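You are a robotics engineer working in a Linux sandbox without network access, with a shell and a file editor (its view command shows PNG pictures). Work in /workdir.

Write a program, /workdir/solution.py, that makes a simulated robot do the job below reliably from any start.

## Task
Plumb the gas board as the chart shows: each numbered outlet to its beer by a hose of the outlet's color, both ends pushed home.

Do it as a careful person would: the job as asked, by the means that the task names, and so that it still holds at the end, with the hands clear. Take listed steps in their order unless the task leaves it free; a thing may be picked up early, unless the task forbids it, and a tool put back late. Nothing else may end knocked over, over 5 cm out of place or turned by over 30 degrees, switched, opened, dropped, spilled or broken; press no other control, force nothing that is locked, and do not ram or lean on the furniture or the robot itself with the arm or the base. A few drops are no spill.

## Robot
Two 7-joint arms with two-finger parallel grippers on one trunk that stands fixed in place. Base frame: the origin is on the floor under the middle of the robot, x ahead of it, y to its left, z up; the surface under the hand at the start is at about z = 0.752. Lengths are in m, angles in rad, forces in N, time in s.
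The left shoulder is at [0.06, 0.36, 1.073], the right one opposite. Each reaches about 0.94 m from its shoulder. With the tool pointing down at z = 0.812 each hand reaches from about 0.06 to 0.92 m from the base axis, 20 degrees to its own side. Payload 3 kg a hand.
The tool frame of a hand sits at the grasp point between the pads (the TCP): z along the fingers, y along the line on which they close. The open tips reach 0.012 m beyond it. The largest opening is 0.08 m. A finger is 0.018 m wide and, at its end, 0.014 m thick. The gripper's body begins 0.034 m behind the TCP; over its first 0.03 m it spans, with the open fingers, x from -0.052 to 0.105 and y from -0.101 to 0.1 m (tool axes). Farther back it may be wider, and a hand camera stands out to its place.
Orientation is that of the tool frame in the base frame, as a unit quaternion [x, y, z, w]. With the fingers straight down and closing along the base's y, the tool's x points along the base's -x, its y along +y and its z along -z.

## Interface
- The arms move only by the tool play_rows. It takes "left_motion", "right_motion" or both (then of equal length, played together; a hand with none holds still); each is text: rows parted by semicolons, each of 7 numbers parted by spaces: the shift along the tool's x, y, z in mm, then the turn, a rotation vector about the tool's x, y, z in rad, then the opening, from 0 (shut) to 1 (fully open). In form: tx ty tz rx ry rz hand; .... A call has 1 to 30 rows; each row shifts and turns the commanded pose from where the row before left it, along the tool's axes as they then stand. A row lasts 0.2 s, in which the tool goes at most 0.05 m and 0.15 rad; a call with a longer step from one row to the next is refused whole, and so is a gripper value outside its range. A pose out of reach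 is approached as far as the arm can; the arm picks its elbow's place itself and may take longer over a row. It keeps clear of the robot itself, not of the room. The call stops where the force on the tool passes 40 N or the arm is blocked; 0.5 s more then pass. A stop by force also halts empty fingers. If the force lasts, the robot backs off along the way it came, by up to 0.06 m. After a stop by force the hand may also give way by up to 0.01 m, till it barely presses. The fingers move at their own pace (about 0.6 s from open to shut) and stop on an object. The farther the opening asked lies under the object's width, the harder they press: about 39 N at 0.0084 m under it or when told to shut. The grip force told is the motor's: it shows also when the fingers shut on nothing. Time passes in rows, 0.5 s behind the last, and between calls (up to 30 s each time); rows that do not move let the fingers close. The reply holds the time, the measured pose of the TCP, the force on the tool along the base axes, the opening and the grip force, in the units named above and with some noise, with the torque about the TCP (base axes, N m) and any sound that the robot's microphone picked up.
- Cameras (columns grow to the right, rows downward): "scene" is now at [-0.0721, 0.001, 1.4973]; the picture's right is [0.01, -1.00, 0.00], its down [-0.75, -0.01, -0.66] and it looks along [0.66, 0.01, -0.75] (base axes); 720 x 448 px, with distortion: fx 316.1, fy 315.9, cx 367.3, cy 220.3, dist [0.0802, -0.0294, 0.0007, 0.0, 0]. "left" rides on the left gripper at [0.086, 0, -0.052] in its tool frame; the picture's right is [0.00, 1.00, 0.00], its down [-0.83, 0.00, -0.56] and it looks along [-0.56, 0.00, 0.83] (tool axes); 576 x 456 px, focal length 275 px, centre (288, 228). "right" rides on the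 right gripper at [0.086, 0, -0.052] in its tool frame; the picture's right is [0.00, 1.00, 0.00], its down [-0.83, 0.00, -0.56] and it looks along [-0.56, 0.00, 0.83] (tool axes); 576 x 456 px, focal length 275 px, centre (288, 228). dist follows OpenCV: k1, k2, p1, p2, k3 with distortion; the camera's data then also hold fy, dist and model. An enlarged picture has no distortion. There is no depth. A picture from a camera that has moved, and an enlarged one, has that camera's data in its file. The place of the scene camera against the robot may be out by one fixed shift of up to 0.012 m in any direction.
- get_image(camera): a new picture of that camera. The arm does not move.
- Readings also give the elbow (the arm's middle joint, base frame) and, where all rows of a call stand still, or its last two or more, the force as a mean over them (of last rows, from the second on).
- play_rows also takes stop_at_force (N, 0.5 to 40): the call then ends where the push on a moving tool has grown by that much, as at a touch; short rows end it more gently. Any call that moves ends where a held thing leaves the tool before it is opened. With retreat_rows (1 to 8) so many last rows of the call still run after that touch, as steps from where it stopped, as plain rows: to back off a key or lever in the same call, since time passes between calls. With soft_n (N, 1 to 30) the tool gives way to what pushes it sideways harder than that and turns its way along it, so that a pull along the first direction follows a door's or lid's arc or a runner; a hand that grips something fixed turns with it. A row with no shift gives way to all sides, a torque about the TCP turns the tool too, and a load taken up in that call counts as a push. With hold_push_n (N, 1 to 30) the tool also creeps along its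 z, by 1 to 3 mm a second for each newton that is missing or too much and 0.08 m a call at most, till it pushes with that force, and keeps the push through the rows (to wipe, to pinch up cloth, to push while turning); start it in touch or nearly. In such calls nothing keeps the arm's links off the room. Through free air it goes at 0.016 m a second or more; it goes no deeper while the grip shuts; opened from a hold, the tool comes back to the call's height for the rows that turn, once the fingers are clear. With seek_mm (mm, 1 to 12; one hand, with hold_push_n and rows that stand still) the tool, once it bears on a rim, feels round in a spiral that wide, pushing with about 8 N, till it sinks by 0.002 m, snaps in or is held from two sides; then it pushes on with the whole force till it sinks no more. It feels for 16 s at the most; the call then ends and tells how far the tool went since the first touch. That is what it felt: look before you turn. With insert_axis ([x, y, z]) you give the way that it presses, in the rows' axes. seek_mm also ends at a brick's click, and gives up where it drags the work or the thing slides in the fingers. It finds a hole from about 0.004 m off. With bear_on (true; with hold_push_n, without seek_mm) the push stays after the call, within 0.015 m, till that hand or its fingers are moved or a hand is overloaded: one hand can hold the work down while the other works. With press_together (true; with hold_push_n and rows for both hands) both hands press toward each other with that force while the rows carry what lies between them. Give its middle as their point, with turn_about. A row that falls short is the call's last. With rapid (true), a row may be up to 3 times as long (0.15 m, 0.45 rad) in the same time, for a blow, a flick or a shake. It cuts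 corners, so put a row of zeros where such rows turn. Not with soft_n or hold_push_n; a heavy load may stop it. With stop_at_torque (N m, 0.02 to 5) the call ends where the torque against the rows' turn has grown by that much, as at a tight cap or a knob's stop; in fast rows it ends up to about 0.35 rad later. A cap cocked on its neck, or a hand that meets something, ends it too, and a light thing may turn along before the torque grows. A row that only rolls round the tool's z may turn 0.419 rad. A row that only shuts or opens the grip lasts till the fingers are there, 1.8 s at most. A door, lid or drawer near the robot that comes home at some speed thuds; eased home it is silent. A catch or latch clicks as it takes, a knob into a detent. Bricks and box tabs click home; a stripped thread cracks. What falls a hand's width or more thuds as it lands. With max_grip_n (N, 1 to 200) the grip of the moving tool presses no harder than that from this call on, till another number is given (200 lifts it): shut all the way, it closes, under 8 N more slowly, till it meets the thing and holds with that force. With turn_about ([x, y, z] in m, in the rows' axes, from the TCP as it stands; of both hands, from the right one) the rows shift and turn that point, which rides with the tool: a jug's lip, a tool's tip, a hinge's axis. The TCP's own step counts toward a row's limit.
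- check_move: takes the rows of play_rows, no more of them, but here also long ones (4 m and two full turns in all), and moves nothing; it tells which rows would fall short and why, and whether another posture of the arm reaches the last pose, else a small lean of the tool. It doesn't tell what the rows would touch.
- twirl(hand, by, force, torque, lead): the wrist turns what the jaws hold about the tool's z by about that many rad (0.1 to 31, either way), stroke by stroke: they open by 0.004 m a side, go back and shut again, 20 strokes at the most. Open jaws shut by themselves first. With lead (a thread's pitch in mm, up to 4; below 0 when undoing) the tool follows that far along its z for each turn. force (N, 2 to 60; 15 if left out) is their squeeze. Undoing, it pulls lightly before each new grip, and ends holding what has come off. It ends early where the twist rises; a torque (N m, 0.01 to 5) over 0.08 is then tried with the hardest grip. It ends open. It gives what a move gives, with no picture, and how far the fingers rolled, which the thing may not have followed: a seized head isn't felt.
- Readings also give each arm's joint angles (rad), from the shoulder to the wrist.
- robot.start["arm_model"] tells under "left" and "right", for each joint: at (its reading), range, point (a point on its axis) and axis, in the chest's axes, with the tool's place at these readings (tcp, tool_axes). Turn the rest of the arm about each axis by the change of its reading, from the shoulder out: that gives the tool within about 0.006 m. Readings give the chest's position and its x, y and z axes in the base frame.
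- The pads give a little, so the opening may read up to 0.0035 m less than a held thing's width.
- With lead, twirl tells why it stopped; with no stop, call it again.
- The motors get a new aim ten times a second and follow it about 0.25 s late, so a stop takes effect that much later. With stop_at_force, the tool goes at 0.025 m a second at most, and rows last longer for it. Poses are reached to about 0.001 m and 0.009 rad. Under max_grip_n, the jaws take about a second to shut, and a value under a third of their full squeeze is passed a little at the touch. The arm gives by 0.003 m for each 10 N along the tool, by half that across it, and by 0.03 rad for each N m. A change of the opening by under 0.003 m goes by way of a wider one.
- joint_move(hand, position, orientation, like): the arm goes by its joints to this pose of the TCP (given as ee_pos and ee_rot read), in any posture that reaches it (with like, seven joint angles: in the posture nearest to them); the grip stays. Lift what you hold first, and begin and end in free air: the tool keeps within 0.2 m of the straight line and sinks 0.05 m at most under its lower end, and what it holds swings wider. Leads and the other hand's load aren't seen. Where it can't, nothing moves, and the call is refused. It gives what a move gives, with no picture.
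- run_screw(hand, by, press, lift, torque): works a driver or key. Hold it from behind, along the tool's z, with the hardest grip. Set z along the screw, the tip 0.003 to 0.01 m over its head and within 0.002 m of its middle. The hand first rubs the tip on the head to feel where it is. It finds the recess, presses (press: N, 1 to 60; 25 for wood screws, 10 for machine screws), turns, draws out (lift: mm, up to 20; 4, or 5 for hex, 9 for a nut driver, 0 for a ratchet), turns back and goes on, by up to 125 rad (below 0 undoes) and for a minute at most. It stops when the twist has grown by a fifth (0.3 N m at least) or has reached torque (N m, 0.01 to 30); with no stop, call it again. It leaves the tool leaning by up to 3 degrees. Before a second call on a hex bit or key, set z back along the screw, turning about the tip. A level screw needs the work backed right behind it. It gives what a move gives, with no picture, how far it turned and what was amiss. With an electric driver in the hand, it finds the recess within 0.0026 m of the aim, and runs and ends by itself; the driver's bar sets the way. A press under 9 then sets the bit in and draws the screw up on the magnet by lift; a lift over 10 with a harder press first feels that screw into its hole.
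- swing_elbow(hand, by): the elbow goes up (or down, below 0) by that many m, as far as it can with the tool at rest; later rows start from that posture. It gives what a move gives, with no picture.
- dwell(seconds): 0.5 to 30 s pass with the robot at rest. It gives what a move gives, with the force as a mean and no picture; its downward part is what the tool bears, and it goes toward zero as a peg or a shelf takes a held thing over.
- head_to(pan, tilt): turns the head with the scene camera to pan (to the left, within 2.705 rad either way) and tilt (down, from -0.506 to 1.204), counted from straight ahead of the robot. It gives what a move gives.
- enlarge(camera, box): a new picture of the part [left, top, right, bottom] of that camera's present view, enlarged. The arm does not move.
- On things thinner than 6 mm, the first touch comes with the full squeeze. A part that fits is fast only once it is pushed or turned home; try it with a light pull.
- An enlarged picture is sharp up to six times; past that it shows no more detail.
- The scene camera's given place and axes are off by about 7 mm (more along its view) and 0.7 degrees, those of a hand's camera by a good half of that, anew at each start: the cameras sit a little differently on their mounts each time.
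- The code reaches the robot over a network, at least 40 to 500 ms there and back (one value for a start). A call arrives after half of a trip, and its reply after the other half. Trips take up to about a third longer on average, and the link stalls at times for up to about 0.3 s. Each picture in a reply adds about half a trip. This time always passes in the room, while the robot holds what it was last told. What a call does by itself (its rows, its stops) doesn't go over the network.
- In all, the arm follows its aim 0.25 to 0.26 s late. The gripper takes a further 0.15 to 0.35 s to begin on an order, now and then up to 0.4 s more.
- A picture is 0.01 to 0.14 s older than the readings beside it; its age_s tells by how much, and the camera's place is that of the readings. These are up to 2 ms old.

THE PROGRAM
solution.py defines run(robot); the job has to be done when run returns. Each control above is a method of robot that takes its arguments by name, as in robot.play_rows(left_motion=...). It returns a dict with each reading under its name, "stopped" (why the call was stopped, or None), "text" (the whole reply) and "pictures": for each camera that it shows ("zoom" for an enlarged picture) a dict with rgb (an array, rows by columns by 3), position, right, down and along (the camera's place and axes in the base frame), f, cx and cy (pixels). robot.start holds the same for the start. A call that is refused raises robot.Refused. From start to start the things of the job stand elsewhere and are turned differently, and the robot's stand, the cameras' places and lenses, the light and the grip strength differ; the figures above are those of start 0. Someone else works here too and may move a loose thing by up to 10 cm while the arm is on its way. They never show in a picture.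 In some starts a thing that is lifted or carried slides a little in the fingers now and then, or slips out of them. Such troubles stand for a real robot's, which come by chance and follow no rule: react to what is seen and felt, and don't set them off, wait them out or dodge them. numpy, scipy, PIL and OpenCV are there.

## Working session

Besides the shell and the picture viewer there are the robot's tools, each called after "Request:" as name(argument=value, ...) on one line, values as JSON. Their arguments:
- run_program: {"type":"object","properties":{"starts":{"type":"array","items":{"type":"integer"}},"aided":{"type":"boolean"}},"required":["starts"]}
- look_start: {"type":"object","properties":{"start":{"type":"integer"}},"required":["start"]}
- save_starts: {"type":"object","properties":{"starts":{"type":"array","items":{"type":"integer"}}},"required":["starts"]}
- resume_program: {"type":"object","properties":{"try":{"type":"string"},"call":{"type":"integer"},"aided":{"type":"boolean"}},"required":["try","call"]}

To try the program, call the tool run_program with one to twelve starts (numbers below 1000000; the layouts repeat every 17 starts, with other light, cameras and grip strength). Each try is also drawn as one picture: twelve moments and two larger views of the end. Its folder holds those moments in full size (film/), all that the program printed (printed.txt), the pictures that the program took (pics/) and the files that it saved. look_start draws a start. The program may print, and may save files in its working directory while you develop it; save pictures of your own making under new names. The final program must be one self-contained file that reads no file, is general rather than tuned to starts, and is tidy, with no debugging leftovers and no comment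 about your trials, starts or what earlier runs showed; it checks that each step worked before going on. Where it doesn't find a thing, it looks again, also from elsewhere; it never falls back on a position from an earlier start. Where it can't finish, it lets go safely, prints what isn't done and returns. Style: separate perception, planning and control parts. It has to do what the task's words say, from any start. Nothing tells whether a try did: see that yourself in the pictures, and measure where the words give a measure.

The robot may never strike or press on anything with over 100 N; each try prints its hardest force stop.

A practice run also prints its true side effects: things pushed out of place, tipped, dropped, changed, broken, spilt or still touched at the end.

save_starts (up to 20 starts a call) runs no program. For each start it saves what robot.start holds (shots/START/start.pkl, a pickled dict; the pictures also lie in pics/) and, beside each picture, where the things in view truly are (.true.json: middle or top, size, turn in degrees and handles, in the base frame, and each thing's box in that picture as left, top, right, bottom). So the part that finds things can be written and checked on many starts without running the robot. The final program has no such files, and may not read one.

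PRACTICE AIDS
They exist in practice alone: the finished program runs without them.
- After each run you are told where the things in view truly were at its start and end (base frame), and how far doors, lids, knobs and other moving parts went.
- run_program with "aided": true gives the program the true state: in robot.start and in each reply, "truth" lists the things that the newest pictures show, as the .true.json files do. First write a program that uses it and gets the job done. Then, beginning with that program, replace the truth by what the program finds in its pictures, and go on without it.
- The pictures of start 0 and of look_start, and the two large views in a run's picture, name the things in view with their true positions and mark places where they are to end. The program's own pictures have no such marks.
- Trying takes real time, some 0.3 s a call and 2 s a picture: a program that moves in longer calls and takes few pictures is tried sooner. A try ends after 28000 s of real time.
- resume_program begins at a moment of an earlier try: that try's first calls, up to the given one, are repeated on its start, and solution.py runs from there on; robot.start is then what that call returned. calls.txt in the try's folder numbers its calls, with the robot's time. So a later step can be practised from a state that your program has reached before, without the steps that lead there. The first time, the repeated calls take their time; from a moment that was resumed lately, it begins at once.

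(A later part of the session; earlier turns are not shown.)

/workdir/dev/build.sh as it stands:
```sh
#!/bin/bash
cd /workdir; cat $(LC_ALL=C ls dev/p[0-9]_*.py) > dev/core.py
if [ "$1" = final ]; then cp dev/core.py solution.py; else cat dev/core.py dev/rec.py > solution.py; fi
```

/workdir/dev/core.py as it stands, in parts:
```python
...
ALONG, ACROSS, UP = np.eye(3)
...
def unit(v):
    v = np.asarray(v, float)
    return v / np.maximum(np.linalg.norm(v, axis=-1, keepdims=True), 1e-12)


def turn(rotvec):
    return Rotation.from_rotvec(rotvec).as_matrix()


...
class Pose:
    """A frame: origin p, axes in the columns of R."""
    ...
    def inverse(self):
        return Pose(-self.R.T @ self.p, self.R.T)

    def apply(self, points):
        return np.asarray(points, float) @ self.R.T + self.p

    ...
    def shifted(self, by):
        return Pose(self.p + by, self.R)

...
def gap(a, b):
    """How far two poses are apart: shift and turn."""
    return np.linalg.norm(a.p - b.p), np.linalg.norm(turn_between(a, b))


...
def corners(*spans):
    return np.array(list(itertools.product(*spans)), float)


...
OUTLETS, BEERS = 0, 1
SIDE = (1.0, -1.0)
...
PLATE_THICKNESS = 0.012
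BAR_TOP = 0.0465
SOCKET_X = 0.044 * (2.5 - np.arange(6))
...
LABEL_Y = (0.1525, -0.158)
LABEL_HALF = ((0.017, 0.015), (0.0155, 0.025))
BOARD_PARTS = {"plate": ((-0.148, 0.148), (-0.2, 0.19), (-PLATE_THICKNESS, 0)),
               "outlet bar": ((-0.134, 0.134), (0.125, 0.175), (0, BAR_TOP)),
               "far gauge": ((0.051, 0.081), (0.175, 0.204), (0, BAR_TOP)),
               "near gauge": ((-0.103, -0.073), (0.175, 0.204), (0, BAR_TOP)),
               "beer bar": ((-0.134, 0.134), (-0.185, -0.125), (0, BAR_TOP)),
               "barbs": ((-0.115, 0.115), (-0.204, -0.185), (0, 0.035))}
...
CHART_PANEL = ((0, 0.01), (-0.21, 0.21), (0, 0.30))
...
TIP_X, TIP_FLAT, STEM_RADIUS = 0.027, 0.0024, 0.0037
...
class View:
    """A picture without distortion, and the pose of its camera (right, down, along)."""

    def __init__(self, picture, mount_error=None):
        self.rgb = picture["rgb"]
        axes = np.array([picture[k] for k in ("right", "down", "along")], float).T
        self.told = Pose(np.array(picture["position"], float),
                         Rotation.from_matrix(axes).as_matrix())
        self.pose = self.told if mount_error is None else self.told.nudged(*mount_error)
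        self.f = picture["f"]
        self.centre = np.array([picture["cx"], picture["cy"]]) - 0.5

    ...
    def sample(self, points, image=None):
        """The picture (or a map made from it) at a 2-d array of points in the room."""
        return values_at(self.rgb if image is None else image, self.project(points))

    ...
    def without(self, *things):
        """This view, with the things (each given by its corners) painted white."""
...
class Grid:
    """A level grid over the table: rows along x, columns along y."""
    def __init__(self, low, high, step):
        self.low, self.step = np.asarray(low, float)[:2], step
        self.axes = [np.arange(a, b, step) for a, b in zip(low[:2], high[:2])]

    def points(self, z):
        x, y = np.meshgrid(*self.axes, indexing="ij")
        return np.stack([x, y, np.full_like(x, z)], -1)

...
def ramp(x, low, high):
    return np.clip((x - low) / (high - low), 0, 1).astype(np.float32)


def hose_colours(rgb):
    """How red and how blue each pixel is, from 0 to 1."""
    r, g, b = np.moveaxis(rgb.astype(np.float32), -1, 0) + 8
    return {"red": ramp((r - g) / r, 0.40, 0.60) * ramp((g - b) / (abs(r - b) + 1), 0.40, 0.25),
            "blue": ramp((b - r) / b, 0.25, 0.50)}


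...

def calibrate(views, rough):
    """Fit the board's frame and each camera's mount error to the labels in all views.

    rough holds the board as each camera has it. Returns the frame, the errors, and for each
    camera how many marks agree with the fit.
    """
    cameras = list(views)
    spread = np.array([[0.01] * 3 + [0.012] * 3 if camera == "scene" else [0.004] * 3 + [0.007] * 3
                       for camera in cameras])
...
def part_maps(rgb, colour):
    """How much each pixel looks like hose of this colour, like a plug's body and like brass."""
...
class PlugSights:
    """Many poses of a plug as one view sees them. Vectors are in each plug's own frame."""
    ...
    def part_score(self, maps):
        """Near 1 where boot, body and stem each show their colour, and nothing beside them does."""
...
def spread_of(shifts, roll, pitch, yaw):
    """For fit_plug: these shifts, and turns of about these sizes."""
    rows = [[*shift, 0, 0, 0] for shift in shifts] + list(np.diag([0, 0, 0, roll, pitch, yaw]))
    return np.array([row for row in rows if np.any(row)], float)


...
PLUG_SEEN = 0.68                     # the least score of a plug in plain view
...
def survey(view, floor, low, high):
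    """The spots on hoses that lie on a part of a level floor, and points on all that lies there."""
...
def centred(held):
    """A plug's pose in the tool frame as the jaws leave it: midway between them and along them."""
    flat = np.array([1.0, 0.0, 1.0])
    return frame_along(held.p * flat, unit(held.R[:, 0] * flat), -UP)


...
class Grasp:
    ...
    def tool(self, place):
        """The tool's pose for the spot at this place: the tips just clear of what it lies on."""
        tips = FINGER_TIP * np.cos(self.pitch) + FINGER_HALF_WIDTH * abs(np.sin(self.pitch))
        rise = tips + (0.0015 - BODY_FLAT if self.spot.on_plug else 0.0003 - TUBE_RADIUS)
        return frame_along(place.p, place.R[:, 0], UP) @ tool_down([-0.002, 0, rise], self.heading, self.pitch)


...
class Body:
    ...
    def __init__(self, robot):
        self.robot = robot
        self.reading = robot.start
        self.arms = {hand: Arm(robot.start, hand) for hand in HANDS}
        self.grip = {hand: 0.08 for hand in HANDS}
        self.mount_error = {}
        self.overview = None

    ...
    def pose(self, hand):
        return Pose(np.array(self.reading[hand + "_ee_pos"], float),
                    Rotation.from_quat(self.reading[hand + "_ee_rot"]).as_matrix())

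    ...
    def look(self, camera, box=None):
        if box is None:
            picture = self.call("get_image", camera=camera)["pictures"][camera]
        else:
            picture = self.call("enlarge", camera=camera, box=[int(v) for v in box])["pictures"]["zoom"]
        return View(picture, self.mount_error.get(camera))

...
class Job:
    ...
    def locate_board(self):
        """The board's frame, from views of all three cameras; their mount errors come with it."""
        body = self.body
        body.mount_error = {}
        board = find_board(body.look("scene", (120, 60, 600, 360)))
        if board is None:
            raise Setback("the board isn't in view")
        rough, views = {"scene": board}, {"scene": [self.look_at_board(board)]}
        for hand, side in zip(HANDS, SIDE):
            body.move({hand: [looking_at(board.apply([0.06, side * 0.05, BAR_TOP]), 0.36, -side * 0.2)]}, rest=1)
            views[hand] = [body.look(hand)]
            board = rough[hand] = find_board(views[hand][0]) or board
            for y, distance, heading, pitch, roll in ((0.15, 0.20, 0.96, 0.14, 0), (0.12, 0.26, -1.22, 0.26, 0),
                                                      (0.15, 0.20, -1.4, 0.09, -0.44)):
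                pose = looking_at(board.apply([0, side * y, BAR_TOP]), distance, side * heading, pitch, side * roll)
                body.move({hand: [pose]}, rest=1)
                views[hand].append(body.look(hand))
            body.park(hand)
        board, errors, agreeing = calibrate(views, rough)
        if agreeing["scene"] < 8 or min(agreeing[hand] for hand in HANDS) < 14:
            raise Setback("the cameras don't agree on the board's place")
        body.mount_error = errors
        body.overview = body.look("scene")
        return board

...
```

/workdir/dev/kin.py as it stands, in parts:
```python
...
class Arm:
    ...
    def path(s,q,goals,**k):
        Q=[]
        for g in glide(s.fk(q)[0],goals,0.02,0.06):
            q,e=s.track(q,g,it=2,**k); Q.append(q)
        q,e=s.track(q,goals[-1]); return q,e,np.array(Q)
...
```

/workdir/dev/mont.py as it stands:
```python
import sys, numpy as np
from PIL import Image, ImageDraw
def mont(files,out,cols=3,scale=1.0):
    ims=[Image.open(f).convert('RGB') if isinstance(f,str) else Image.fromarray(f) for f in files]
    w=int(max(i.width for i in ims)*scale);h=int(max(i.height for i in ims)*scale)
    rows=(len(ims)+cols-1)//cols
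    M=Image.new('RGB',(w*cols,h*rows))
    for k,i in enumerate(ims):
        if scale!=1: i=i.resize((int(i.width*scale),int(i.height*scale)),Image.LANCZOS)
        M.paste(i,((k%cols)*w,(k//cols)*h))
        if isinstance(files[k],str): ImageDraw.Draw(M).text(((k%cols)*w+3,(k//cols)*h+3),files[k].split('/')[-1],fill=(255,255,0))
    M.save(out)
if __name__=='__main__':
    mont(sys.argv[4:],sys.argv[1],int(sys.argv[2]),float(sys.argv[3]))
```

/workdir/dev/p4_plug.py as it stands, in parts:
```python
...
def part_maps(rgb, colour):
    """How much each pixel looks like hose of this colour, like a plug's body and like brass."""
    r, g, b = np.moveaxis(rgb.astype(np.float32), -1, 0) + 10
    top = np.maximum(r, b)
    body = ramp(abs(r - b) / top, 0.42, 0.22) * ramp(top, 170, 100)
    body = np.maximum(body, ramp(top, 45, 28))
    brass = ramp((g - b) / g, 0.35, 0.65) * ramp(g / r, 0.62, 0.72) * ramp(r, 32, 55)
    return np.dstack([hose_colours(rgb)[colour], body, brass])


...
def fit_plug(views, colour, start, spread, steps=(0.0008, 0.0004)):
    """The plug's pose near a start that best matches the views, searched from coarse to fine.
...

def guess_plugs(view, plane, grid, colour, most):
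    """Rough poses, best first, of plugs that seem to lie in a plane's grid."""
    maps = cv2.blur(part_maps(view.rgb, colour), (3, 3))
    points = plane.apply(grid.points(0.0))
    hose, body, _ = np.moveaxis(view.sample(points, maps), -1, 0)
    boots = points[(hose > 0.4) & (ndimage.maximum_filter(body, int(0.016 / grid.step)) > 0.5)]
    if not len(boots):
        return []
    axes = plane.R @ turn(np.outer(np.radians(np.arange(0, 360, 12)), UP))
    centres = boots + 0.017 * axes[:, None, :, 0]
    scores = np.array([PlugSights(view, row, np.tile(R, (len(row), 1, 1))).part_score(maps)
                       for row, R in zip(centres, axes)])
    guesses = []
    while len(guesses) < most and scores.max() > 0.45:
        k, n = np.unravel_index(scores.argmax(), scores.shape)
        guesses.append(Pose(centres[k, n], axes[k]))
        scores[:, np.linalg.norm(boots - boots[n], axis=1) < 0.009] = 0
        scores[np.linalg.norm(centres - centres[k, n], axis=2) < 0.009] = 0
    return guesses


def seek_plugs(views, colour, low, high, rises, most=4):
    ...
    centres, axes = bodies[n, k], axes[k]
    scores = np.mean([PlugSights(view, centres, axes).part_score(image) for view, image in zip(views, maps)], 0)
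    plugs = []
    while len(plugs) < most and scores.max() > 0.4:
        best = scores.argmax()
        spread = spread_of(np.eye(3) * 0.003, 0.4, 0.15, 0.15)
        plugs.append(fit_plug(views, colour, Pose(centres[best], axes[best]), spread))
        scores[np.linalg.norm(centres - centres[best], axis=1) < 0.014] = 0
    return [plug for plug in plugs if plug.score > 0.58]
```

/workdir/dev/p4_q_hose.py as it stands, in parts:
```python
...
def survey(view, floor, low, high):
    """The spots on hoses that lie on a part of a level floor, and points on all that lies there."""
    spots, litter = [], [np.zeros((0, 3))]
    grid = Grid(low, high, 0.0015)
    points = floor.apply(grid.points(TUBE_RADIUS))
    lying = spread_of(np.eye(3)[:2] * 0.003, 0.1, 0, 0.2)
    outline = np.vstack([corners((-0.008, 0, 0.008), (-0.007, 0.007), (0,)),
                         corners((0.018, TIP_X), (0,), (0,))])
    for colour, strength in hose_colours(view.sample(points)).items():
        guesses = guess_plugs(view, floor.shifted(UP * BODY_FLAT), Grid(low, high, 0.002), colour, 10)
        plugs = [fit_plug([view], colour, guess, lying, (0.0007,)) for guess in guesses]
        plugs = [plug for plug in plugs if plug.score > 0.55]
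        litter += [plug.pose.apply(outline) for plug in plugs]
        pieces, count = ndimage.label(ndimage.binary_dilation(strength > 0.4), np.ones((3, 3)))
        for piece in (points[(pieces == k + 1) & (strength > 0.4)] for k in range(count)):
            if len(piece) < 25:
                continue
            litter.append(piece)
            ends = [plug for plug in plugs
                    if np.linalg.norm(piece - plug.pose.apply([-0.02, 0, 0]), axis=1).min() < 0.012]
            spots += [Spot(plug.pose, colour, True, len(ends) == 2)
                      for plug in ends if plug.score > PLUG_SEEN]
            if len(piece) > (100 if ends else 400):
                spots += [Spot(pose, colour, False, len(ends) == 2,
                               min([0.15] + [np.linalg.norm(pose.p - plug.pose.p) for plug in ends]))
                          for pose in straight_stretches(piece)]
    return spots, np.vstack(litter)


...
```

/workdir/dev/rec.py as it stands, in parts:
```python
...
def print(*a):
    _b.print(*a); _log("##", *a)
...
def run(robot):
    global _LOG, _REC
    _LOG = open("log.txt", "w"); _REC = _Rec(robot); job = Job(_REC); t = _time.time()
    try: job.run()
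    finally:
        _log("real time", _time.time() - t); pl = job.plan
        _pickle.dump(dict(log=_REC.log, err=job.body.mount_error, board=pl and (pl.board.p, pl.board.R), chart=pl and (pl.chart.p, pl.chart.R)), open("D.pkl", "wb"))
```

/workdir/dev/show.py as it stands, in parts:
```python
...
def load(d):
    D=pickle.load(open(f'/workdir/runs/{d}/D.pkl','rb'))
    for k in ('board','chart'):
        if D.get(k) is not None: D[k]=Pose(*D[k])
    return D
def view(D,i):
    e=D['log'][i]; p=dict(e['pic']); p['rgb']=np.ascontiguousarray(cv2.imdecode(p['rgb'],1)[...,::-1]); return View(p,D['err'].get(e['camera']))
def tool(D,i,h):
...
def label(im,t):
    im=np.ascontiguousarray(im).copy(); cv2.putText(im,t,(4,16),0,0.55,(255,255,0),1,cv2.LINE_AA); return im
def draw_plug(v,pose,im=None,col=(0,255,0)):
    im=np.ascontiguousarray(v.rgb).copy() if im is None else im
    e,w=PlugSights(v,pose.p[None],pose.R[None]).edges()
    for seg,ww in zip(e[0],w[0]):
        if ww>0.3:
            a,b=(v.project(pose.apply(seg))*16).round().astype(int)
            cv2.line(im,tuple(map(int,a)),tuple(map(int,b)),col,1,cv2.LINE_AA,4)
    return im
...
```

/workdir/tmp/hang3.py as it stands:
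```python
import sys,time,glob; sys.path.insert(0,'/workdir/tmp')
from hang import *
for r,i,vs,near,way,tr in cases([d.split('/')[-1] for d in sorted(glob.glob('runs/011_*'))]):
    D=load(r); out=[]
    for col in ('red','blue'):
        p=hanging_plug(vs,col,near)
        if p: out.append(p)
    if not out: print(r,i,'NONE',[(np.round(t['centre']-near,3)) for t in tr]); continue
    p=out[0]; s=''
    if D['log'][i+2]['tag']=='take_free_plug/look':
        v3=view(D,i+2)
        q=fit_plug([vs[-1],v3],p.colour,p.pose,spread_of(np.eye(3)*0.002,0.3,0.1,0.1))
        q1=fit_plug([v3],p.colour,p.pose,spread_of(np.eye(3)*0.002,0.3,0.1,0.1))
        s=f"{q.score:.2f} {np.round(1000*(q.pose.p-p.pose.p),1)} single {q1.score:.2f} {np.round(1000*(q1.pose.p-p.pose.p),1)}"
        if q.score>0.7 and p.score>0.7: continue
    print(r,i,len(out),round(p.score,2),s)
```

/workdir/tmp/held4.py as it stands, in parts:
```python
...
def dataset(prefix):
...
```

```bash
cd /workdir; python3 - <<'E'
import re
p='dev/p2_view.py'; s=open(p).read()
s=s.replace('''    def __init__(self, picture, mount_error=None):
        self.rgb = picture["rgb"]
''','''    def __init__(self, picture, mount_error=None, gains=1.0):
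        self.rgb = np.clip(picture["rgb"] * gains, 0, 255).round().astype(np.uint8)
''')
s=s.replace('''def calibrate(views, rough):''','''def white_gains(view, board):
    """The gains for red, green and blue that make the paper of the beers' labels grey."""
    half = np.array(LABEL_HALF[BEERS]) - 0.004
    paper = np.vstack([Grid([x, LABEL_Y[BEERS]] - half, [x, LABEL_Y[BEERS]] + half, 0.003).points(BAR_TOP)
                       for x in SOCKET_X])
    colours = view.sample(board.apply(paper)).reshape(-1, 3) + 1.0
    white = np.median(colours[colours.sum(1) >= np.median(colours.sum(1))], 0)
    return np.clip(white.mean() / white, 0.75, 1.3)


def calibrate(views, rough):''')
open(p,'w').write(s)
p='dev/p7_ctl.py'; s=open(p).read()
s=s.replace("        self.mount_error = {}\n","        self.tuning = {}             # by camera: its mount's error and its colour gains\n")
s=s.replace("View(picture, self.mount_error.get(camera))","View(picture, *self.tuning.get(camera, ()))")
open(p,'w').write(s)
p='dev/p8_job.py'; s=open(p).read()
s=s.replace("        body.mount_error = {}\n","        body.tuning = {}\n")
s=s.replace("        body.mount_error = errors\n","        body.tuning = {camera: (errors[camera], white_gains(views[camera][0], board)) for camera in views}\n")
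open(p,'w').write(s)
p='dev/rec.py'; s=open(p).read()
s=s.replace("err=job.body.mount_error,","err={k: v[0] for k, v in job.body.tuning.items()}, gains={k: v[1] for k, v in job.body.tuning.items()},")
open(p,'w').write(s)
p='dev/show.py'; s=open(p).read()
s=s.replace("""    return D
def view(D,i):
    e=D['log'][i]; p=dict(e['pic']); p['rgb']=np.ascontiguousarray(cv2.imdecode(p['rgb'],1)[...,::-1]); return View(p,D['err'].get(e['camera']))""","""    if 'gains' not in D:
        D['gains']={}; g={}
        if D.get('board') is not None:
            for cam in ('scene','left','right'):
                i=[k for k,e in enumerate(D['log']) if e['camera']==cam][1 if cam=='scene' else 0]
                g[cam]=white_gains(view(D,i),D['board'])
        D['gains']=g
    return D
def view(D,i):
    e=D['log'][i]; p=dict(e['pic']); p['rgb']=np.ascontiguousarray(cv2.imdecode(p['rgb'],1)[...,::-1]); return View(p,D['err'].get(e['camera']),D['gains'].get(e['camera'],1.0))""")
open(p,'w').write(s)
E
bash dev/build.sh
cat > tmp/surv.py <<'E'
import sys,glob,time; sys.path.insert(0,'/workdir/dev')
from show import *
import core
def first_surveys(pat='01[01]'):
    for d in sorted(glob.glob(f'/workdir/runs/{pat}_*')):
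        r=d.split('/')[-1]; D=load(r); L=D['log']
        idx=[i for i,e in enumerate(L) if 'find_grasp' in e['tag']][:2]
        yield r,D,idx
def run_survey(D,i,side):
    table=D['board'].shifted(-UP*PLATE_THICKNESS)
    printed=[D['chart'].apply(corners(*CHART_PANEL)), D['board'].apply(corners(*BOARD_PARTS["outlet bar"]))]
    v=view(D,i); ys=sorted((side*0.15,side*0.62)); got=[]
    old=core.fit_plug
    def spy(*a,**k):
        p=old(*a,**k); got.append(p); return p
    core.fit_plug=spy
    try: spots,litter=core.survey(v.without(*printed),table,(-0.26,ys[0]),(0.32,ys[1]))
    finally: core.fit_plug=old
    return v,spots,litter,got
def evaluate(show=(),nogain=False,verbose=True):
    tot=np.zeros(3,int); ims=[]
    for r,D,idx in first_surveys():
        if nogain: D['gains']={}
        n=np.zeros(3,int); sc=[]
        for i,side in zip(idx,SIDE):
            v,spots,litter,got=run_survey(D,i,side)
            n+=[sum(s.on_plug for s in spots),sum(p.score>0.55 for p in got),sum(s.on_plug and s.uncovered for s in spots)]
            sc+=[round(p.score,2) for p in got]
            if r[9:] in show:
                im=v.rgb.copy()
                for p in got: im=draw_plug(v,p.pose,im,(0,255,0) if p.score>PLUG_SEEN else (255,255,0) if p.score>0.55 else (255,0,255))
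                ims.append(label(im,r))
        tot+=n
        if verbose: print(r,n,sorted(sc)[::-1])
    print('total',tot)
    if ims: mont(ims,'/workdir/tmp/m.png',2,1.0)
if __name__=='__main__':
    evaluate(nogain=True,verbose=False)
    evaluate(show=sys.argv[1:])
E
python3 tmp/surv.py 39 40
```

```text
total [172 184 147]
010_start16 [13 13  8] [1.0, 0.99, 0.99, 0.98, 0.98, 0.97, 0.95, 0.92, 0.88, 0.85, 0.83, 0.83, 0.7, 0.53, 0.53, 0.49, 0.48, 0.48, 0.45, 0.45, 0.45, 0.45, 0.45, 0.45, 0.43, 0.42, 0.42, 0.42, 0.42, 0.42, 0.41, 0.4, 0.4, 0.37, 0.36]
010_start2 [12 13 10] [1.06, 1.04, 1.03, 1.03, 1.02, 1.0, 0.94, 0.93, 0.93, 0.92, 0.92, 0.9, 0.65, 0.53, 0.52, 0.52, 0.51, 0.5, 0.5, 0.5, 0.49, 0.49, 0.49, 0.48, 0.48, 0.47, 0.47, 0.46, 0.46, 0.45, 0.42, 0.41, 0.41, 0.33]
010_start8 [12 14  8] [0.95, 0.94, 0.92, 0.91, 0.89, 0.88, 0.88, 0.84, 0.83, 0.82, 0.82, 0.81, 0.56, 0.56, 0.55, 0.53, 0.51, 0.46, 0.45, 0.45, 0.44, 0.42, 0.42, 0.42, 0.39, 0.37, 0.36, 0.34, 0.34, 0.33, 0.33, 0.32, 0.31, 0.29]
011_start34 [12 12 12] [0.99, 0.98, 0.97, 0.93, 0.89, 0.89, 0.87, 0.87, 0.87, 0.85, 0.8, 0.78, 0.54, 0.5, 0.48, 0.46, 0.46, 0.46, 0.45, 0.45, 0.45, 0.45, 0.44, 0.44, 0.44, 0.43, 0.43]
011_start35 [12 12 10] [1.01, 1.0, 0.98, 0.96, 0.96, 0.95, 0.91, 0.9, 0.9, 0.86, 0.85, 0.84, 0.5, 0.43, 0.43, 0.4, 0.36, 0.36, 0.35, 0.35, 0.33, 0.33, 0.3, 0.29, 0.28, 0.28, 0.28, 0.28, 0.28]
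011_start37 [10 14  7] [0.96, 0.91, 0.89, 0.86, 0.85, 0.83, 0.83, 0.82, 0.81, 0.73, 0.67, 0.59, 0.57, 0.57, 0.54, 0.54, 0.5, 0.5, 0.48, 0.47, 0.47, 0.46, 0.46, 0.45, 0.42, 0.41, 0.4, 0.4, 0.37, 0.34]
011_start38 [12 12 10] [1.01, 0.98, 0.98, 0.97, 0.95, 0.95, 0.95, 0.95, 0.87, 0.87, 0.85, 0.84, 0.55, 0.51, 0.51, 0.51, 0.5, 0.5, 0.49, 0.49, 0.48, 0.48, 0.47, 0.47, 0.46, 0.46, 0.44, 0.44, 0.44, 0.44, 0.43, 0.42, 0.42, 0.41, 0.41, 0.39, 0.36, 0.35, 0.34, 0.33]
011_start39 [12 14 12] [0.98, 0.9, 0.89, 0.88, 0.87, 0.85, 0.84, 0.84, 0.83, 0.79, 0.72, 0.71, 0.56, 0.56, 0.5, 0.5, 0.5, 0.49, 0.47, 0.46, 0.45, 0.43, 0.38, 0.29, 0.28, 0.27]
011_start40 [10 11  6] [0.98, 0.91, 0.86, 0.86, 0.84, 0.84, 0.82, 0.81, 0.8, 0.76, 0.55, 0.54, 0.52, 0.5, 0.5, 0.48, 0.48, 0.46, 0.43, 0.43, 0.42, 0.41, 0.41, 0.38]
011_start41 [12 13 12] [1.03, 1.01, 1.0, 0.99, 0.99, 0.99, 0.98, 0.97, 0.97, 0.93, 0.93, 0.92, 0.56, 0.53, 0.53, 0.53, 0.51, 0.5, 0.5, 0.5, 0.49, 0.46, 0.45, 0.45, 0.45, 0.44, 0.41, 0.39, 0.39, 0.38, 0.34, 0.32, 0.3]
011_start43 [12 14 12] [1.02, 0.98, 0.94, 0.94, 0.94, 0.92, 0.92, 0.9, 0.89, 0.89, 0.88, 0.87, 0.56, 0.56, 0.5, 0.5, 0.46, 0.45, 0.45, 0.44, 0.44, 0.44, 0.44, 0.43, 0.43, 0.42, 0.35, 0.31, 0.31]
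011_start44 [12 15 10] [0.99, 0.97, 0.94, 0.89, 0.89, 0.89, 0.88, 0.85, 0.83, 0.82, 0.76, 0.75, 0.56, 0.55, 0.55, 0.5, 0.5, 0.5, 0.48, 0.47, 0.47, 0.47, 0.47, 0.47, 0.45, 0.44, 0.42, 0.38, 0.34, 0.3]
011_start45 [8 9 8] [0.9, 0.89, 0.88, 0.86, 0.85, 0.84, 0.82, 0.8, 0.58, 0.54, 0.54, 0.53, 0.51, 0.51, 0.51, 0.49, 0.48, 0.48, 0.47, 0.46, 0.45, 0.44, 0.44, 0.43, 0.43, 0.41, 0.37, 0.3]
011_start46 [12 12 12] [0.99, 0.93, 0.93, 0.92, 0.9, 0.88, 0.86, 0.85, 0.82, 0.79, 0.76, 0.73, 0.54, 0.51, 0.5, 0.47, 0.47, 0.47, 0.47, 0.47, 0.47, 0.46, 0.46, 0.43, 0.42, 0.39, 0.32, 0.3]
011_start47 [13 13 10] [1.01, 0.99, 0.99, 0.99, 0.98, 0.97, 0.97, 0.95, 0.94, 0.91, 0.89, 0.88, 0.85, 0.54, 0.52, 0.48, 0.47, 0.46, 0.46, 0.45, 0.44, 0.44, 0.43, 0.42, 0.41, 0.41, 0.4, 0.33, 0.33, 0.33, 0.32]
total [174 191 147]
```

```bash
cd /workdir; python3 - <<'E'
import sys; sys.path.insert(0,'tmp')
from surv import *
evaluate(show=('45','40','47'),verbose=False)
E
```

```text
total [174 191 147]
```

View /workdir/tmp/m.png

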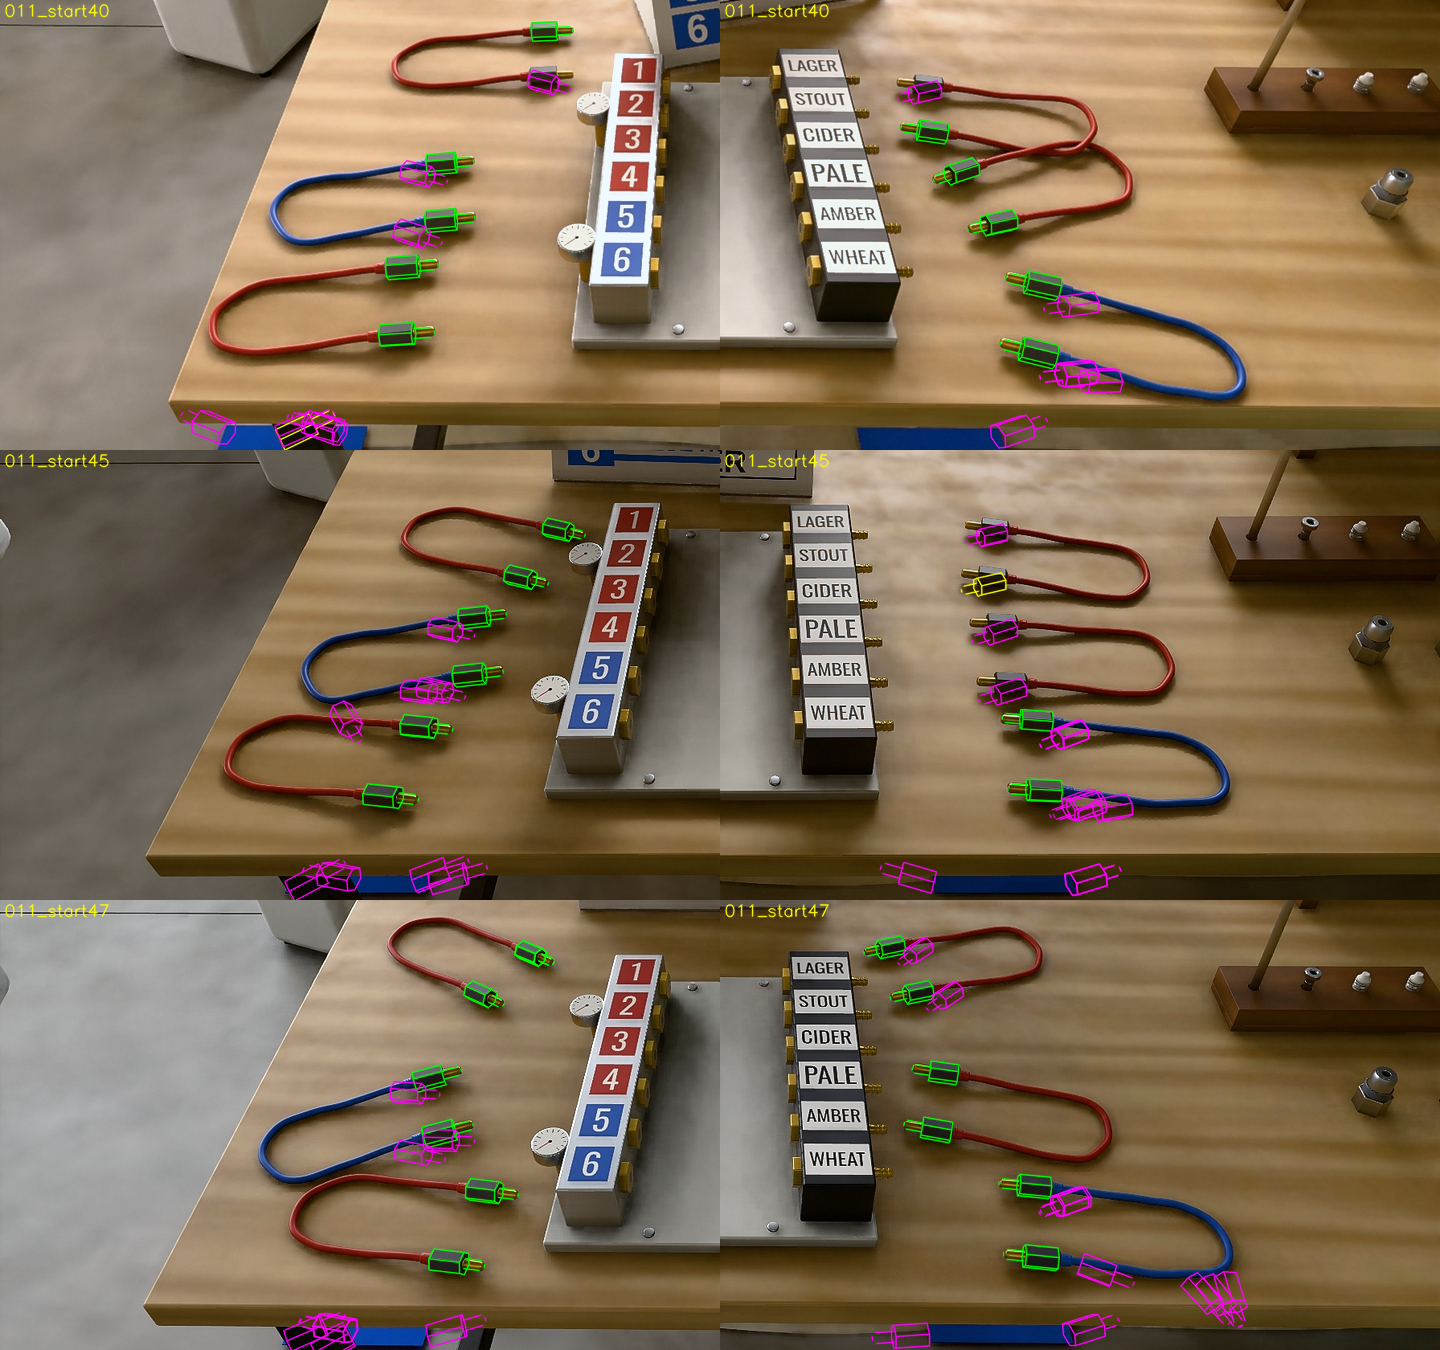

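```bash
cd /workdir; cat > tmp/surv2.py <<'E'
import sys; sys.path.insert(0,'/workdir/tmp')
from surv import *
import show
def pm2(rgb, colour):
    r, g, b = np.moveaxis(rgb.astype(np.float32), -1, 0) + 10
    top = np.maximum(r, b); c=abs(r-b)/top
    body = np.maximum(ramp(c, 0.42, 0.22) * ramp(top, 170, 100), ramp(c,0.2,0.1)*ramp(top,210,150))
    body = np.maximum(body, ramp(top, 45, 28))
    brass = ramp((g - b) / g, 0.35, 0.65) * ramp(g / r, 0.62, 0.72) * ramp(r, 32, 55)
    return np.dstack([hose_colours(rgb)[colour], body, brass])
def gp2(view, plane, grid, colour, most):
    maps = cv2.blur(core.part_maps(view.rgb, colour), (3, 3))
    points = plane.apply(grid.points(0.0))
    hose, body, _ = np.moveaxis(view.sample(points, maps), -1, 0)
    boots = points[(hose > 0.4) & (ndimage.maximum_filter(body, int(0.016 / grid.step)) > 0.5)]
    if not len(boots):
        return []
    axes = plane.R @ turn(np.outer(np.radians(np.arange(0, 360, 12)), UP))
    centres = boots + 0.017 * axes[:, None, :, 0]
    scores = np.array([PlugSights(view, row, np.tile(R, (len(row), 1, 1))).part_score(maps)
                       for row, R in zip(centres, axes)])
    scores += np.mean([view.sample(boots - back * axes[:, None, :, 0] - UP*0.001, maps)[..., 0] for back in (0.007, 0.014)], 0) * 0.25 - 0.2
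    guesses = []
    while len(guesses) < most and scores.max() > 0.45:
        k, n = np.unravel_index(scores.argmax(), scores.shape)
        guesses.append(Pose(centres[k, n], axes[k]))
        scores[:, np.linalg.norm(boots - boots[n], axis=1) < 0.009] = 0
        scores[np.linalg.norm(centres - centres[k, n], axis=2) < 0.009] = 0
    return guesses
if __name__=='__main__':
    pm1=core.part_maps
    core.guess_plugs=gp2; evaluate(verbose=False)
    core.part_maps=pm2; evaluate(show=('45','40','37'))
E
python3 tmp/surv2.py
```

```text
total [183 196 151]
010_start16 [12 12  6] [1.0, 1.0, 0.99, 0.98, 0.98, 0.97, 0.95, 0.92, 0.88, 0.85, 0.83, 0.71, 0.54, 0.52, 0.49, 0.45, 0.45, 0.43, 0.43, 0.42, 0.42, 0.42, 0.4, 0.37, 0.37, 0.36, 0.36, 0.36, 0.29, 0.27]
010_start2 [12 13 10] [1.06, 1.05, 1.04, 1.04, 1.03, 1.0, 0.94, 0.94, 0.92, 0.92, 0.92, 0.9, 0.65, 0.52, 0.52, 0.52, 0.51, 0.51, 0.5, 0.49, 0.49, 0.49, 0.49, 0.47, 0.47, 0.46, 0.45, 0.45, 0.42, 0.42, 0.38, 0.28, 0.24]
010_start8 [12 14  8] [0.95, 0.94, 0.92, 0.91, 0.89, 0.88, 0.88, 0.85, 0.83, 0.83, 0.82, 0.81, 0.56, 0.56, 0.54, 0.53, 0.46, 0.46, 0.46, 0.45, 0.45, 0.44, 0.43, 0.43, 0.37, 0.36, 0.35, 0.34, 0.3, 0.28, 0.28, 0.22, 0.2]
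011_start34 [12 12 12] [1.01, 0.98, 0.97, 0.94, 0.92, 0.91, 0.89, 0.88, 0.88, 0.86, 0.79, 0.78, 0.54, 0.51, 0.5, 0.47, 0.46, 0.45, 0.44, 0.44, 0.44, 0.43, 0.43, 0.43, 0.42, 0.36]
011_start35 [12 12 10] [1.01, 1.0, 0.98, 0.97, 0.96, 0.95, 0.92, 0.91, 0.9, 0.86, 0.86, 0.85, 0.5, 0.43, 0.42, 0.39, 0.39, 0.33, 0.3, 0.3, 0.29, 0.27, 0.26, 0.26, 0.26, 0.26, 0.26, 0.25, 0.25]
011_start37 [12 15 10] [0.96, 0.91, 0.9, 0.89, 0.87, 0.86, 0.85, 0.83, 0.83, 0.82, 0.75, 0.71, 0.58, 0.57, 0.55, 0.49, 0.49, 0.48, 0.47, 0.46, 0.46, 0.46, 0.4, 0.4, 0.38, 0.37, 0.28]
011_start38 [12 12 10] [1.02, 0.98, 0.98, 0.97, 0.96, 0.95, 0.95, 0.95, 0.87, 0.87, 0.85, 0.84, 0.55, 0.51, 0.5, 0.5, 0.5, 0.5, 0.49, 0.48, 0.48, 0.48, 0.48, 0.47, 0.46, 0.46, 0.46, 0.44, 0.44, 0.44, 0.44, 0.44, 0.42, 0.42, 0.42]
011_start39 [13 14 10] [0.98, 0.98, 0.92, 0.89, 0.89, 0.88, 0.88, 0.87, 0.84, 0.84, 0.81, 0.76, 0.76, 0.56, 0.54, 0.51, 0.49, 0.48, 0.48, 0.44, 0.43, 0.41, 0.39, 0.38, 0.29, 0.28, 0.27]
011_start40 [12 12  8] [0.99, 0.91, 0.88, 0.88, 0.88, 0.86, 0.85, 0.85, 0.84, 0.83, 0.83, 0.79, 0.55, 0.54, 0.49, 0.49, 0.48, 0.48, 0.46, 0.45, 0.44, 0.43, 0.43, 0.42, 0.41, 0.38, 0.38]
011_start41 [15 16  6] [1.02, 1.02, 1.01, 1.0, 0.99, 0.99, 0.99, 0.99, 0.98, 0.98, 0.97, 0.97, 0.93, 0.93, 0.92, 0.65, 0.53, 0.53, 0.51, 0.51, 0.5, 0.5, 0.49, 0.46, 0.46, 0.45, 0.45, 0.41, 0.4, 0.38, 0.38, 0.28, 0.27, 0.27, 0.27]
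011_start43 [12 14 12] [1.02, 0.98, 0.95, 0.95, 0.93, 0.92, 0.92, 0.92, 0.91, 0.9, 0.9, 0.87, 0.56, 0.56, 0.5, 0.45, 0.44, 0.44, 0.44, 0.43, 0.41, 0.41, 0.39, 0.31, 0.3, 0.28, 0.27]
011_start44 [12 14 12] [0.99, 0.97, 0.94, 0.89, 0.89, 0.89, 0.87, 0.85, 0.83, 0.82, 0.78, 0.76, 0.55, 0.55, 0.5, 0.48, 0.48, 0.48, 0.48, 0.46, 0.46, 0.45, 0.45, 0.44, 0.42, 0.42, 0.41]
011_start45 [13 13 10] [0.9, 0.89, 0.88, 0.87, 0.87, 0.86, 0.84, 0.84, 0.83, 0.82, 0.81, 0.81, 0.8, 0.53, 0.5, 0.49, 0.48, 0.47, 0.47, 0.47, 0.46, 0.46, 0.46, 0.46, 0.45, 0.44, 0.44, 0.43]
011_start46 [12 12 12] [0.99, 0.93, 0.93, 0.92, 0.9, 0.9, 0.89, 0.85, 0.84, 0.8, 0.77, 0.75, 0.54, 0.51, 0.5, 0.47, 0.47, 0.47, 0.47, 0.44, 0.43, 0.42, 0.41, 0.4, 0.39, 0.39, 0.35, 0.32]
011_start47 [12 13 10] [1.02, 1.0, 0.99, 0.99, 0.98, 0.97, 0.96, 0.96, 0.95, 0.92, 0.88, 0.87, 0.55, 0.55, 0.52, 0.48, 0.46, 0.46, 0.45, 0.44, 0.43, 0.41, 0.41, 0.4, 0.4, 0.39, 0.38, 0.38]
total [185 198 146]
```

```bash
cd /workdir; python3 - <<'E'
p='dev/p4_plug.py'; s=open(p).read()
s=s.replace('''    body = ramp(abs(r - b) / top, 0.42, 0.22) * ramp(top, 170, 100)
    body = np.maximum(body, ramp(top, 45, 28))
''','''    tint = abs(r - b) / top
    body = np.max([ramp(top, 45, 28), ramp(tint, 0.42, 0.22) * ramp(top, 170, 100),
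                   ramp(tint, 0.2, 0.1) * ramp(top, 210, 150)], 0)
''')
s=s.replace('''                       for row, R in zip(centres, axes)])
    guesses = []
    while len(guesses) < most and scores.max() > 0.45:''','''                       for row, R in zip(centres, axes)])
    for back in (0.007, 0.014):
        scores += view.sample(boots - back * axes[:, None, :, 0], maps)[..., 0] / 8
    guesses = []
    while len(guesses) < most and scores.max() > 0.65:''')
s=s.replace('''def guess_plugs(''','''def distinct(plugs, least):
    """The plugs that score more than the least, best first, each of them once."""
    kept = []
    for plug in sorted(plugs, key=lambda plug: -plug.score):
        if plug.score > least and all(gap(plug.pose, better.pose)[0] > 0.012 for better in kept):
            kept.append(plug)
    return kept


def guess_plugs(''')
s=s.replace("    return [plug for plug in plugs if plug.score > 0.58]","    return distinct(plugs, 0.58)")
open(p,'w').write(s)
p='dev/p4_q_hose.py'; s=open(p).read()
s=s.replace('''        plugs = [fit_plug([view], colour, guess, lying, (0.0007,)) for guess in guesses]
        plugs = [plug for plug in plugs if plug.score > 0.55]
''','''        plugs = distinct([fit_plug([view], colour, guess, lying, (0.0007,)) for guess in guesses], 0.6)
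''')
open(p,'w').write(s)
E
bash dev/build.sh; python3 - <<'E'
import sys; sys.path.insert(0,'/workdir/tmp')
from surv import *
import surv
for r,D,idx in first_surveys():
    n=np.zeros(3,int)
    for i,side in zip(idx,SIDE):
        v,spots,litter,got=run_survey(D,i,side); n+=[sum(s.on_plug for s in spots),len(distinct(got,0.6)),sum(s.on_plug and s.uncovered for s in spots)]
    print(r,n)
E
cat tmp/held_eval.py; python3 tmp/hang3.py
```

```text
010_start16 [12 12  6]
010_start2 [12 12 12]
010_start8 [12 12  8]
011_start34 [12 12 12]
011_start35 [12 12 10]
011_start37 [12 12 12]
011_start38 [12 12 10]
011_start39 [12 12 12]
011_start40 [12 12  8]
011_start41 [12 12 12]
011_start43 [12 12 12]
011_start44 [12 12 12]
011_start45 [12 12 12]
011_start46 [12 12 12]
011_start47 [12 12 12]
import sys; sys.path.insert(0,'/workdir/dev')
from show import *
def true_hold(e,T):
    best=None
    for t in e['truth'] or []:
        if 'plug' not in t['name']: continue
        c=T.local(t['centre'])
        if np.linalg.norm(c)>0.03: continue
        # pitch in the tool's xz plane that gives the true tilt
        ps=np.radians(np.arange(-15,35,0.1)); ax=np.c_[np.cos(ps),0*ps,np.sin(ps)]
        tilt=np.degrees(np.arccos(-(ax@T.R.T)[:,2]))
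        k=np.argmin(abs(tilt-t['tilt'])); good=np.ptp(tilt)>35
        a=ax[k] if good else ALONG
        best=(frame_along(c-0.0025*a,a,-UP),good)
    return best
def cases(runs):
    out=[]
    for r in runs:
        D=load(r)
        for i,e in enumerate(D['log']):
            if 'measure_hold' in e['tag']:
                h=e['camera']; T=tool(D,i,h); q=true_hold(e,T)
                if q: out.append((r,D,i,h,T,*q))
    return out
if __name__=='__main__':
    C=cases(['010_start2','010_start8'])
    ims=[]
    for r,D,i,h,T,q,good in C:
        if good and i in (25,26,44,45,86,87,99,100) and r=='010_start2':
            v=view(D,i); qq=centred(q); im=draw_plug(v,T@qq)
            ims.append(label(im,f"{i} {np.round(q.p*1000,1)} {np.degrees(np.arcsin(q.R[2,0])):.1f}"))
            print(v.f,v.rgb.shape)
    mont(ims,'/workdir/tmp/m.png',4,0.85)
011_start34 19 1 0.64 0.82 [-0.3 -1.9 -0.9] single 0.92 [ 1.1  0.2 -0.2]
011_start34 79 1 0.68 0.77 [ 0.2 -0.2 -0.4] single 0.98 [-0.5  1.6 -2.3]
011_start35 79 1 0.65 0.90 [-0.1  0.2  0.2] single 1.06 [0.9 2.5 0.8]
011_start38 31 1 0.78 0.68 [ 0.5  0.4 -0.7] single 0.92 [ 1.9  4.5 -0.6]
011_start39 31 1 0.77 0.65 [-0.4 -1.3 -1.8] single 0.94 [ 1.3  3.  -0.2]
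011_start39 86 1 0.64 0.72 [-1.1  2.4  0. ] single 0.85 [-1.8 -6.  -1.7]
011_start41 31 1 0.7 0.70 [0.1 0.6 0.3] single 0.86 [2.  3.8 1.7]
011_start41 67 1 0.7 0.77 [0.4 0.7 1. ] single 0.90 [1.5 2.4 1.8]
011_start43 19 1 1.0 0.16 [ 0.6  2.4 -1. ] single 0.24 [ 1.4 -0.3 -0.6]
011_start44 31 1 0.66 0.65 [-0.1 -0.9 -0.7] single 0.88 [1.3 1.9 1. ]
011_start44 72 1 0.69 0.67 [ 0.2 -0.   0.1] single 0.91 [1.1 2.4 1.1]
011_start44 77 1 0.67 0.66 [ 0.3 -0.7 -0.1] single 0.91 [0.6 0.2 0.1]
011_start45 31 NONE []
```

```bash
cd /workdir; cat > tmp/held5.py <<'E'
import sys,time; sys.path.insert(0,'/workdir/tmp')
from held4 import *
from multiprocessing import Pool
G={}
def vwg(c):
    if c['r'] not in G: G[c['r']]=load(c['r'])['gains']
    p=dict(c['pic']); p['rgb']=np.ascontiguousarray(cv2.imdecode(p['rgb'],1)[...,::-1]); return View(p,c['err'],G[c['r']][c['h']])
def new(view, tool, colour, expected, d1=0.0005, d2=0.0012, gain=0.04):
    start=tool@expected
    sight=unit(start.p-view.pose.p); side=tool.R[:,1]; across=unit(np.cross(sight,side))
    def fit(start,shift,depth,pitch):
        return fit_plug([view], colour, start, spread_of([across*shift,side*0.001,sight*depth],0.4,pitch,0.01), (0.0006, 0.0003, 0.0002))
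    stayed, slid = fit(start,0.001,d1,0.04), fit(start,0.005,d2,0.2)
    plug = slid if slid.score > stayed.score + gain else stayed
    return centred(tool.inverse() @ plug.pose) if plug.score > 0.5 else None
C=dataset('011')
def job(a):
    k,slide,method=a; c=C[k]; rng=np.random.default_rng(k)
    ang=rng.uniform(0,2*np.pi); off=slide*np.array([np.cos(ang),0,np.sin(ang)])+rng.normal(0,0.0009,3)*[1,0,1]
    e=Pose(c['q'].p+off,c['q'].R@turn([0,rng.normal(0,0.025+slide*20),0]))
    f=METHODS[method](vwg(c),c['T'],c['c'],e)
    if f is None: return np.full(3,np.nan)
    d=(f.apply([TIP_X,0,0])-c['q'].apply([TIP_X,0,0]))@c['q'].R*1000
    return np.array([d[0],d[2],np.degrees(np.arcsin(f.R[2,0])-np.arcsin(c['q'].R[2,0]))])
METHODS={'old':held_plug,'new':new,'tight':lambda *a:new(*a,d1=0.0003,d2=0.0006),'mid':lambda *a:new(*a,d1=0.0007,d2=0.002)}
if __name__=='__main__':
    ks=[k for k,c in enumerate(C) if c['good']]
    bad=[k for k,c in enumerate(C) if not c['good']]
    with Pool(2) as P:
        for m in sys.argv[1:]:
            for name,kk,slide in (('level',ks,0),('handover',bad,0),('level',ks[::2],0.005)):
                E=np.array(P.map(job,[(k,slide,m) for k in kk])); n=np.isnan(E[:,0]).sum(); E=E[~np.isnan(E[:,0])]
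                print(m,name,slide,len(kk),'none',n,'mean',np.round(E.mean(0),2),'sd',np.round(E.std(0),2),'p95',np.round(np.percentile(abs(E),95,0),1),'max',np.round(abs(E).max(0),1),flush=True)
E
time OMP_NUM_THREADS=1 python3 tmp/held5.py old new tight
```

```text
old level 0 227 none 0 mean [-0.1  -0.68  0.39] sd [0.85 1.   1.53] p95 [1.6 2.4 2.5] max [ 3.3  4.2 12.8]
old handover 0 65 none 0 mean [-0.99 -1.55  1.48] sd [1.8  1.87 2.13] p95 [3.9 4.8 5.4] max [ 8.2  9.3 10.8]
old level 0.005 114 none 0 mean [-0.46 -1.25  0.9 ] sd [1.7  1.93 2.53] p95 [3.4 4.3 4.5] max [ 6.2  8.7 16.3]
new level 0 227 none 0 mean [ 0.06 -0.46  0.18] sd [0.74 0.98 1.66] p95 [1.5 2.1 2.5] max [ 2.1  4.7 13.8]
new handover 0 65 none 0 mean [-0.37 -1.03  1.04] sd [1.2  1.3  1.71] p95 [2.7 3.5 3.7] max [4.3 5.2 5.8]
new level 0.005 114 none 0 mean [-0.17 -0.98  0.86] sd [2.07 2.45 2.48] p95 [3.8 5.  5.7] max [6.1 8.5 9. ]
Still running in the background as job /tmp/bash_jobs.1000/723003798216 (pid 4400).
```

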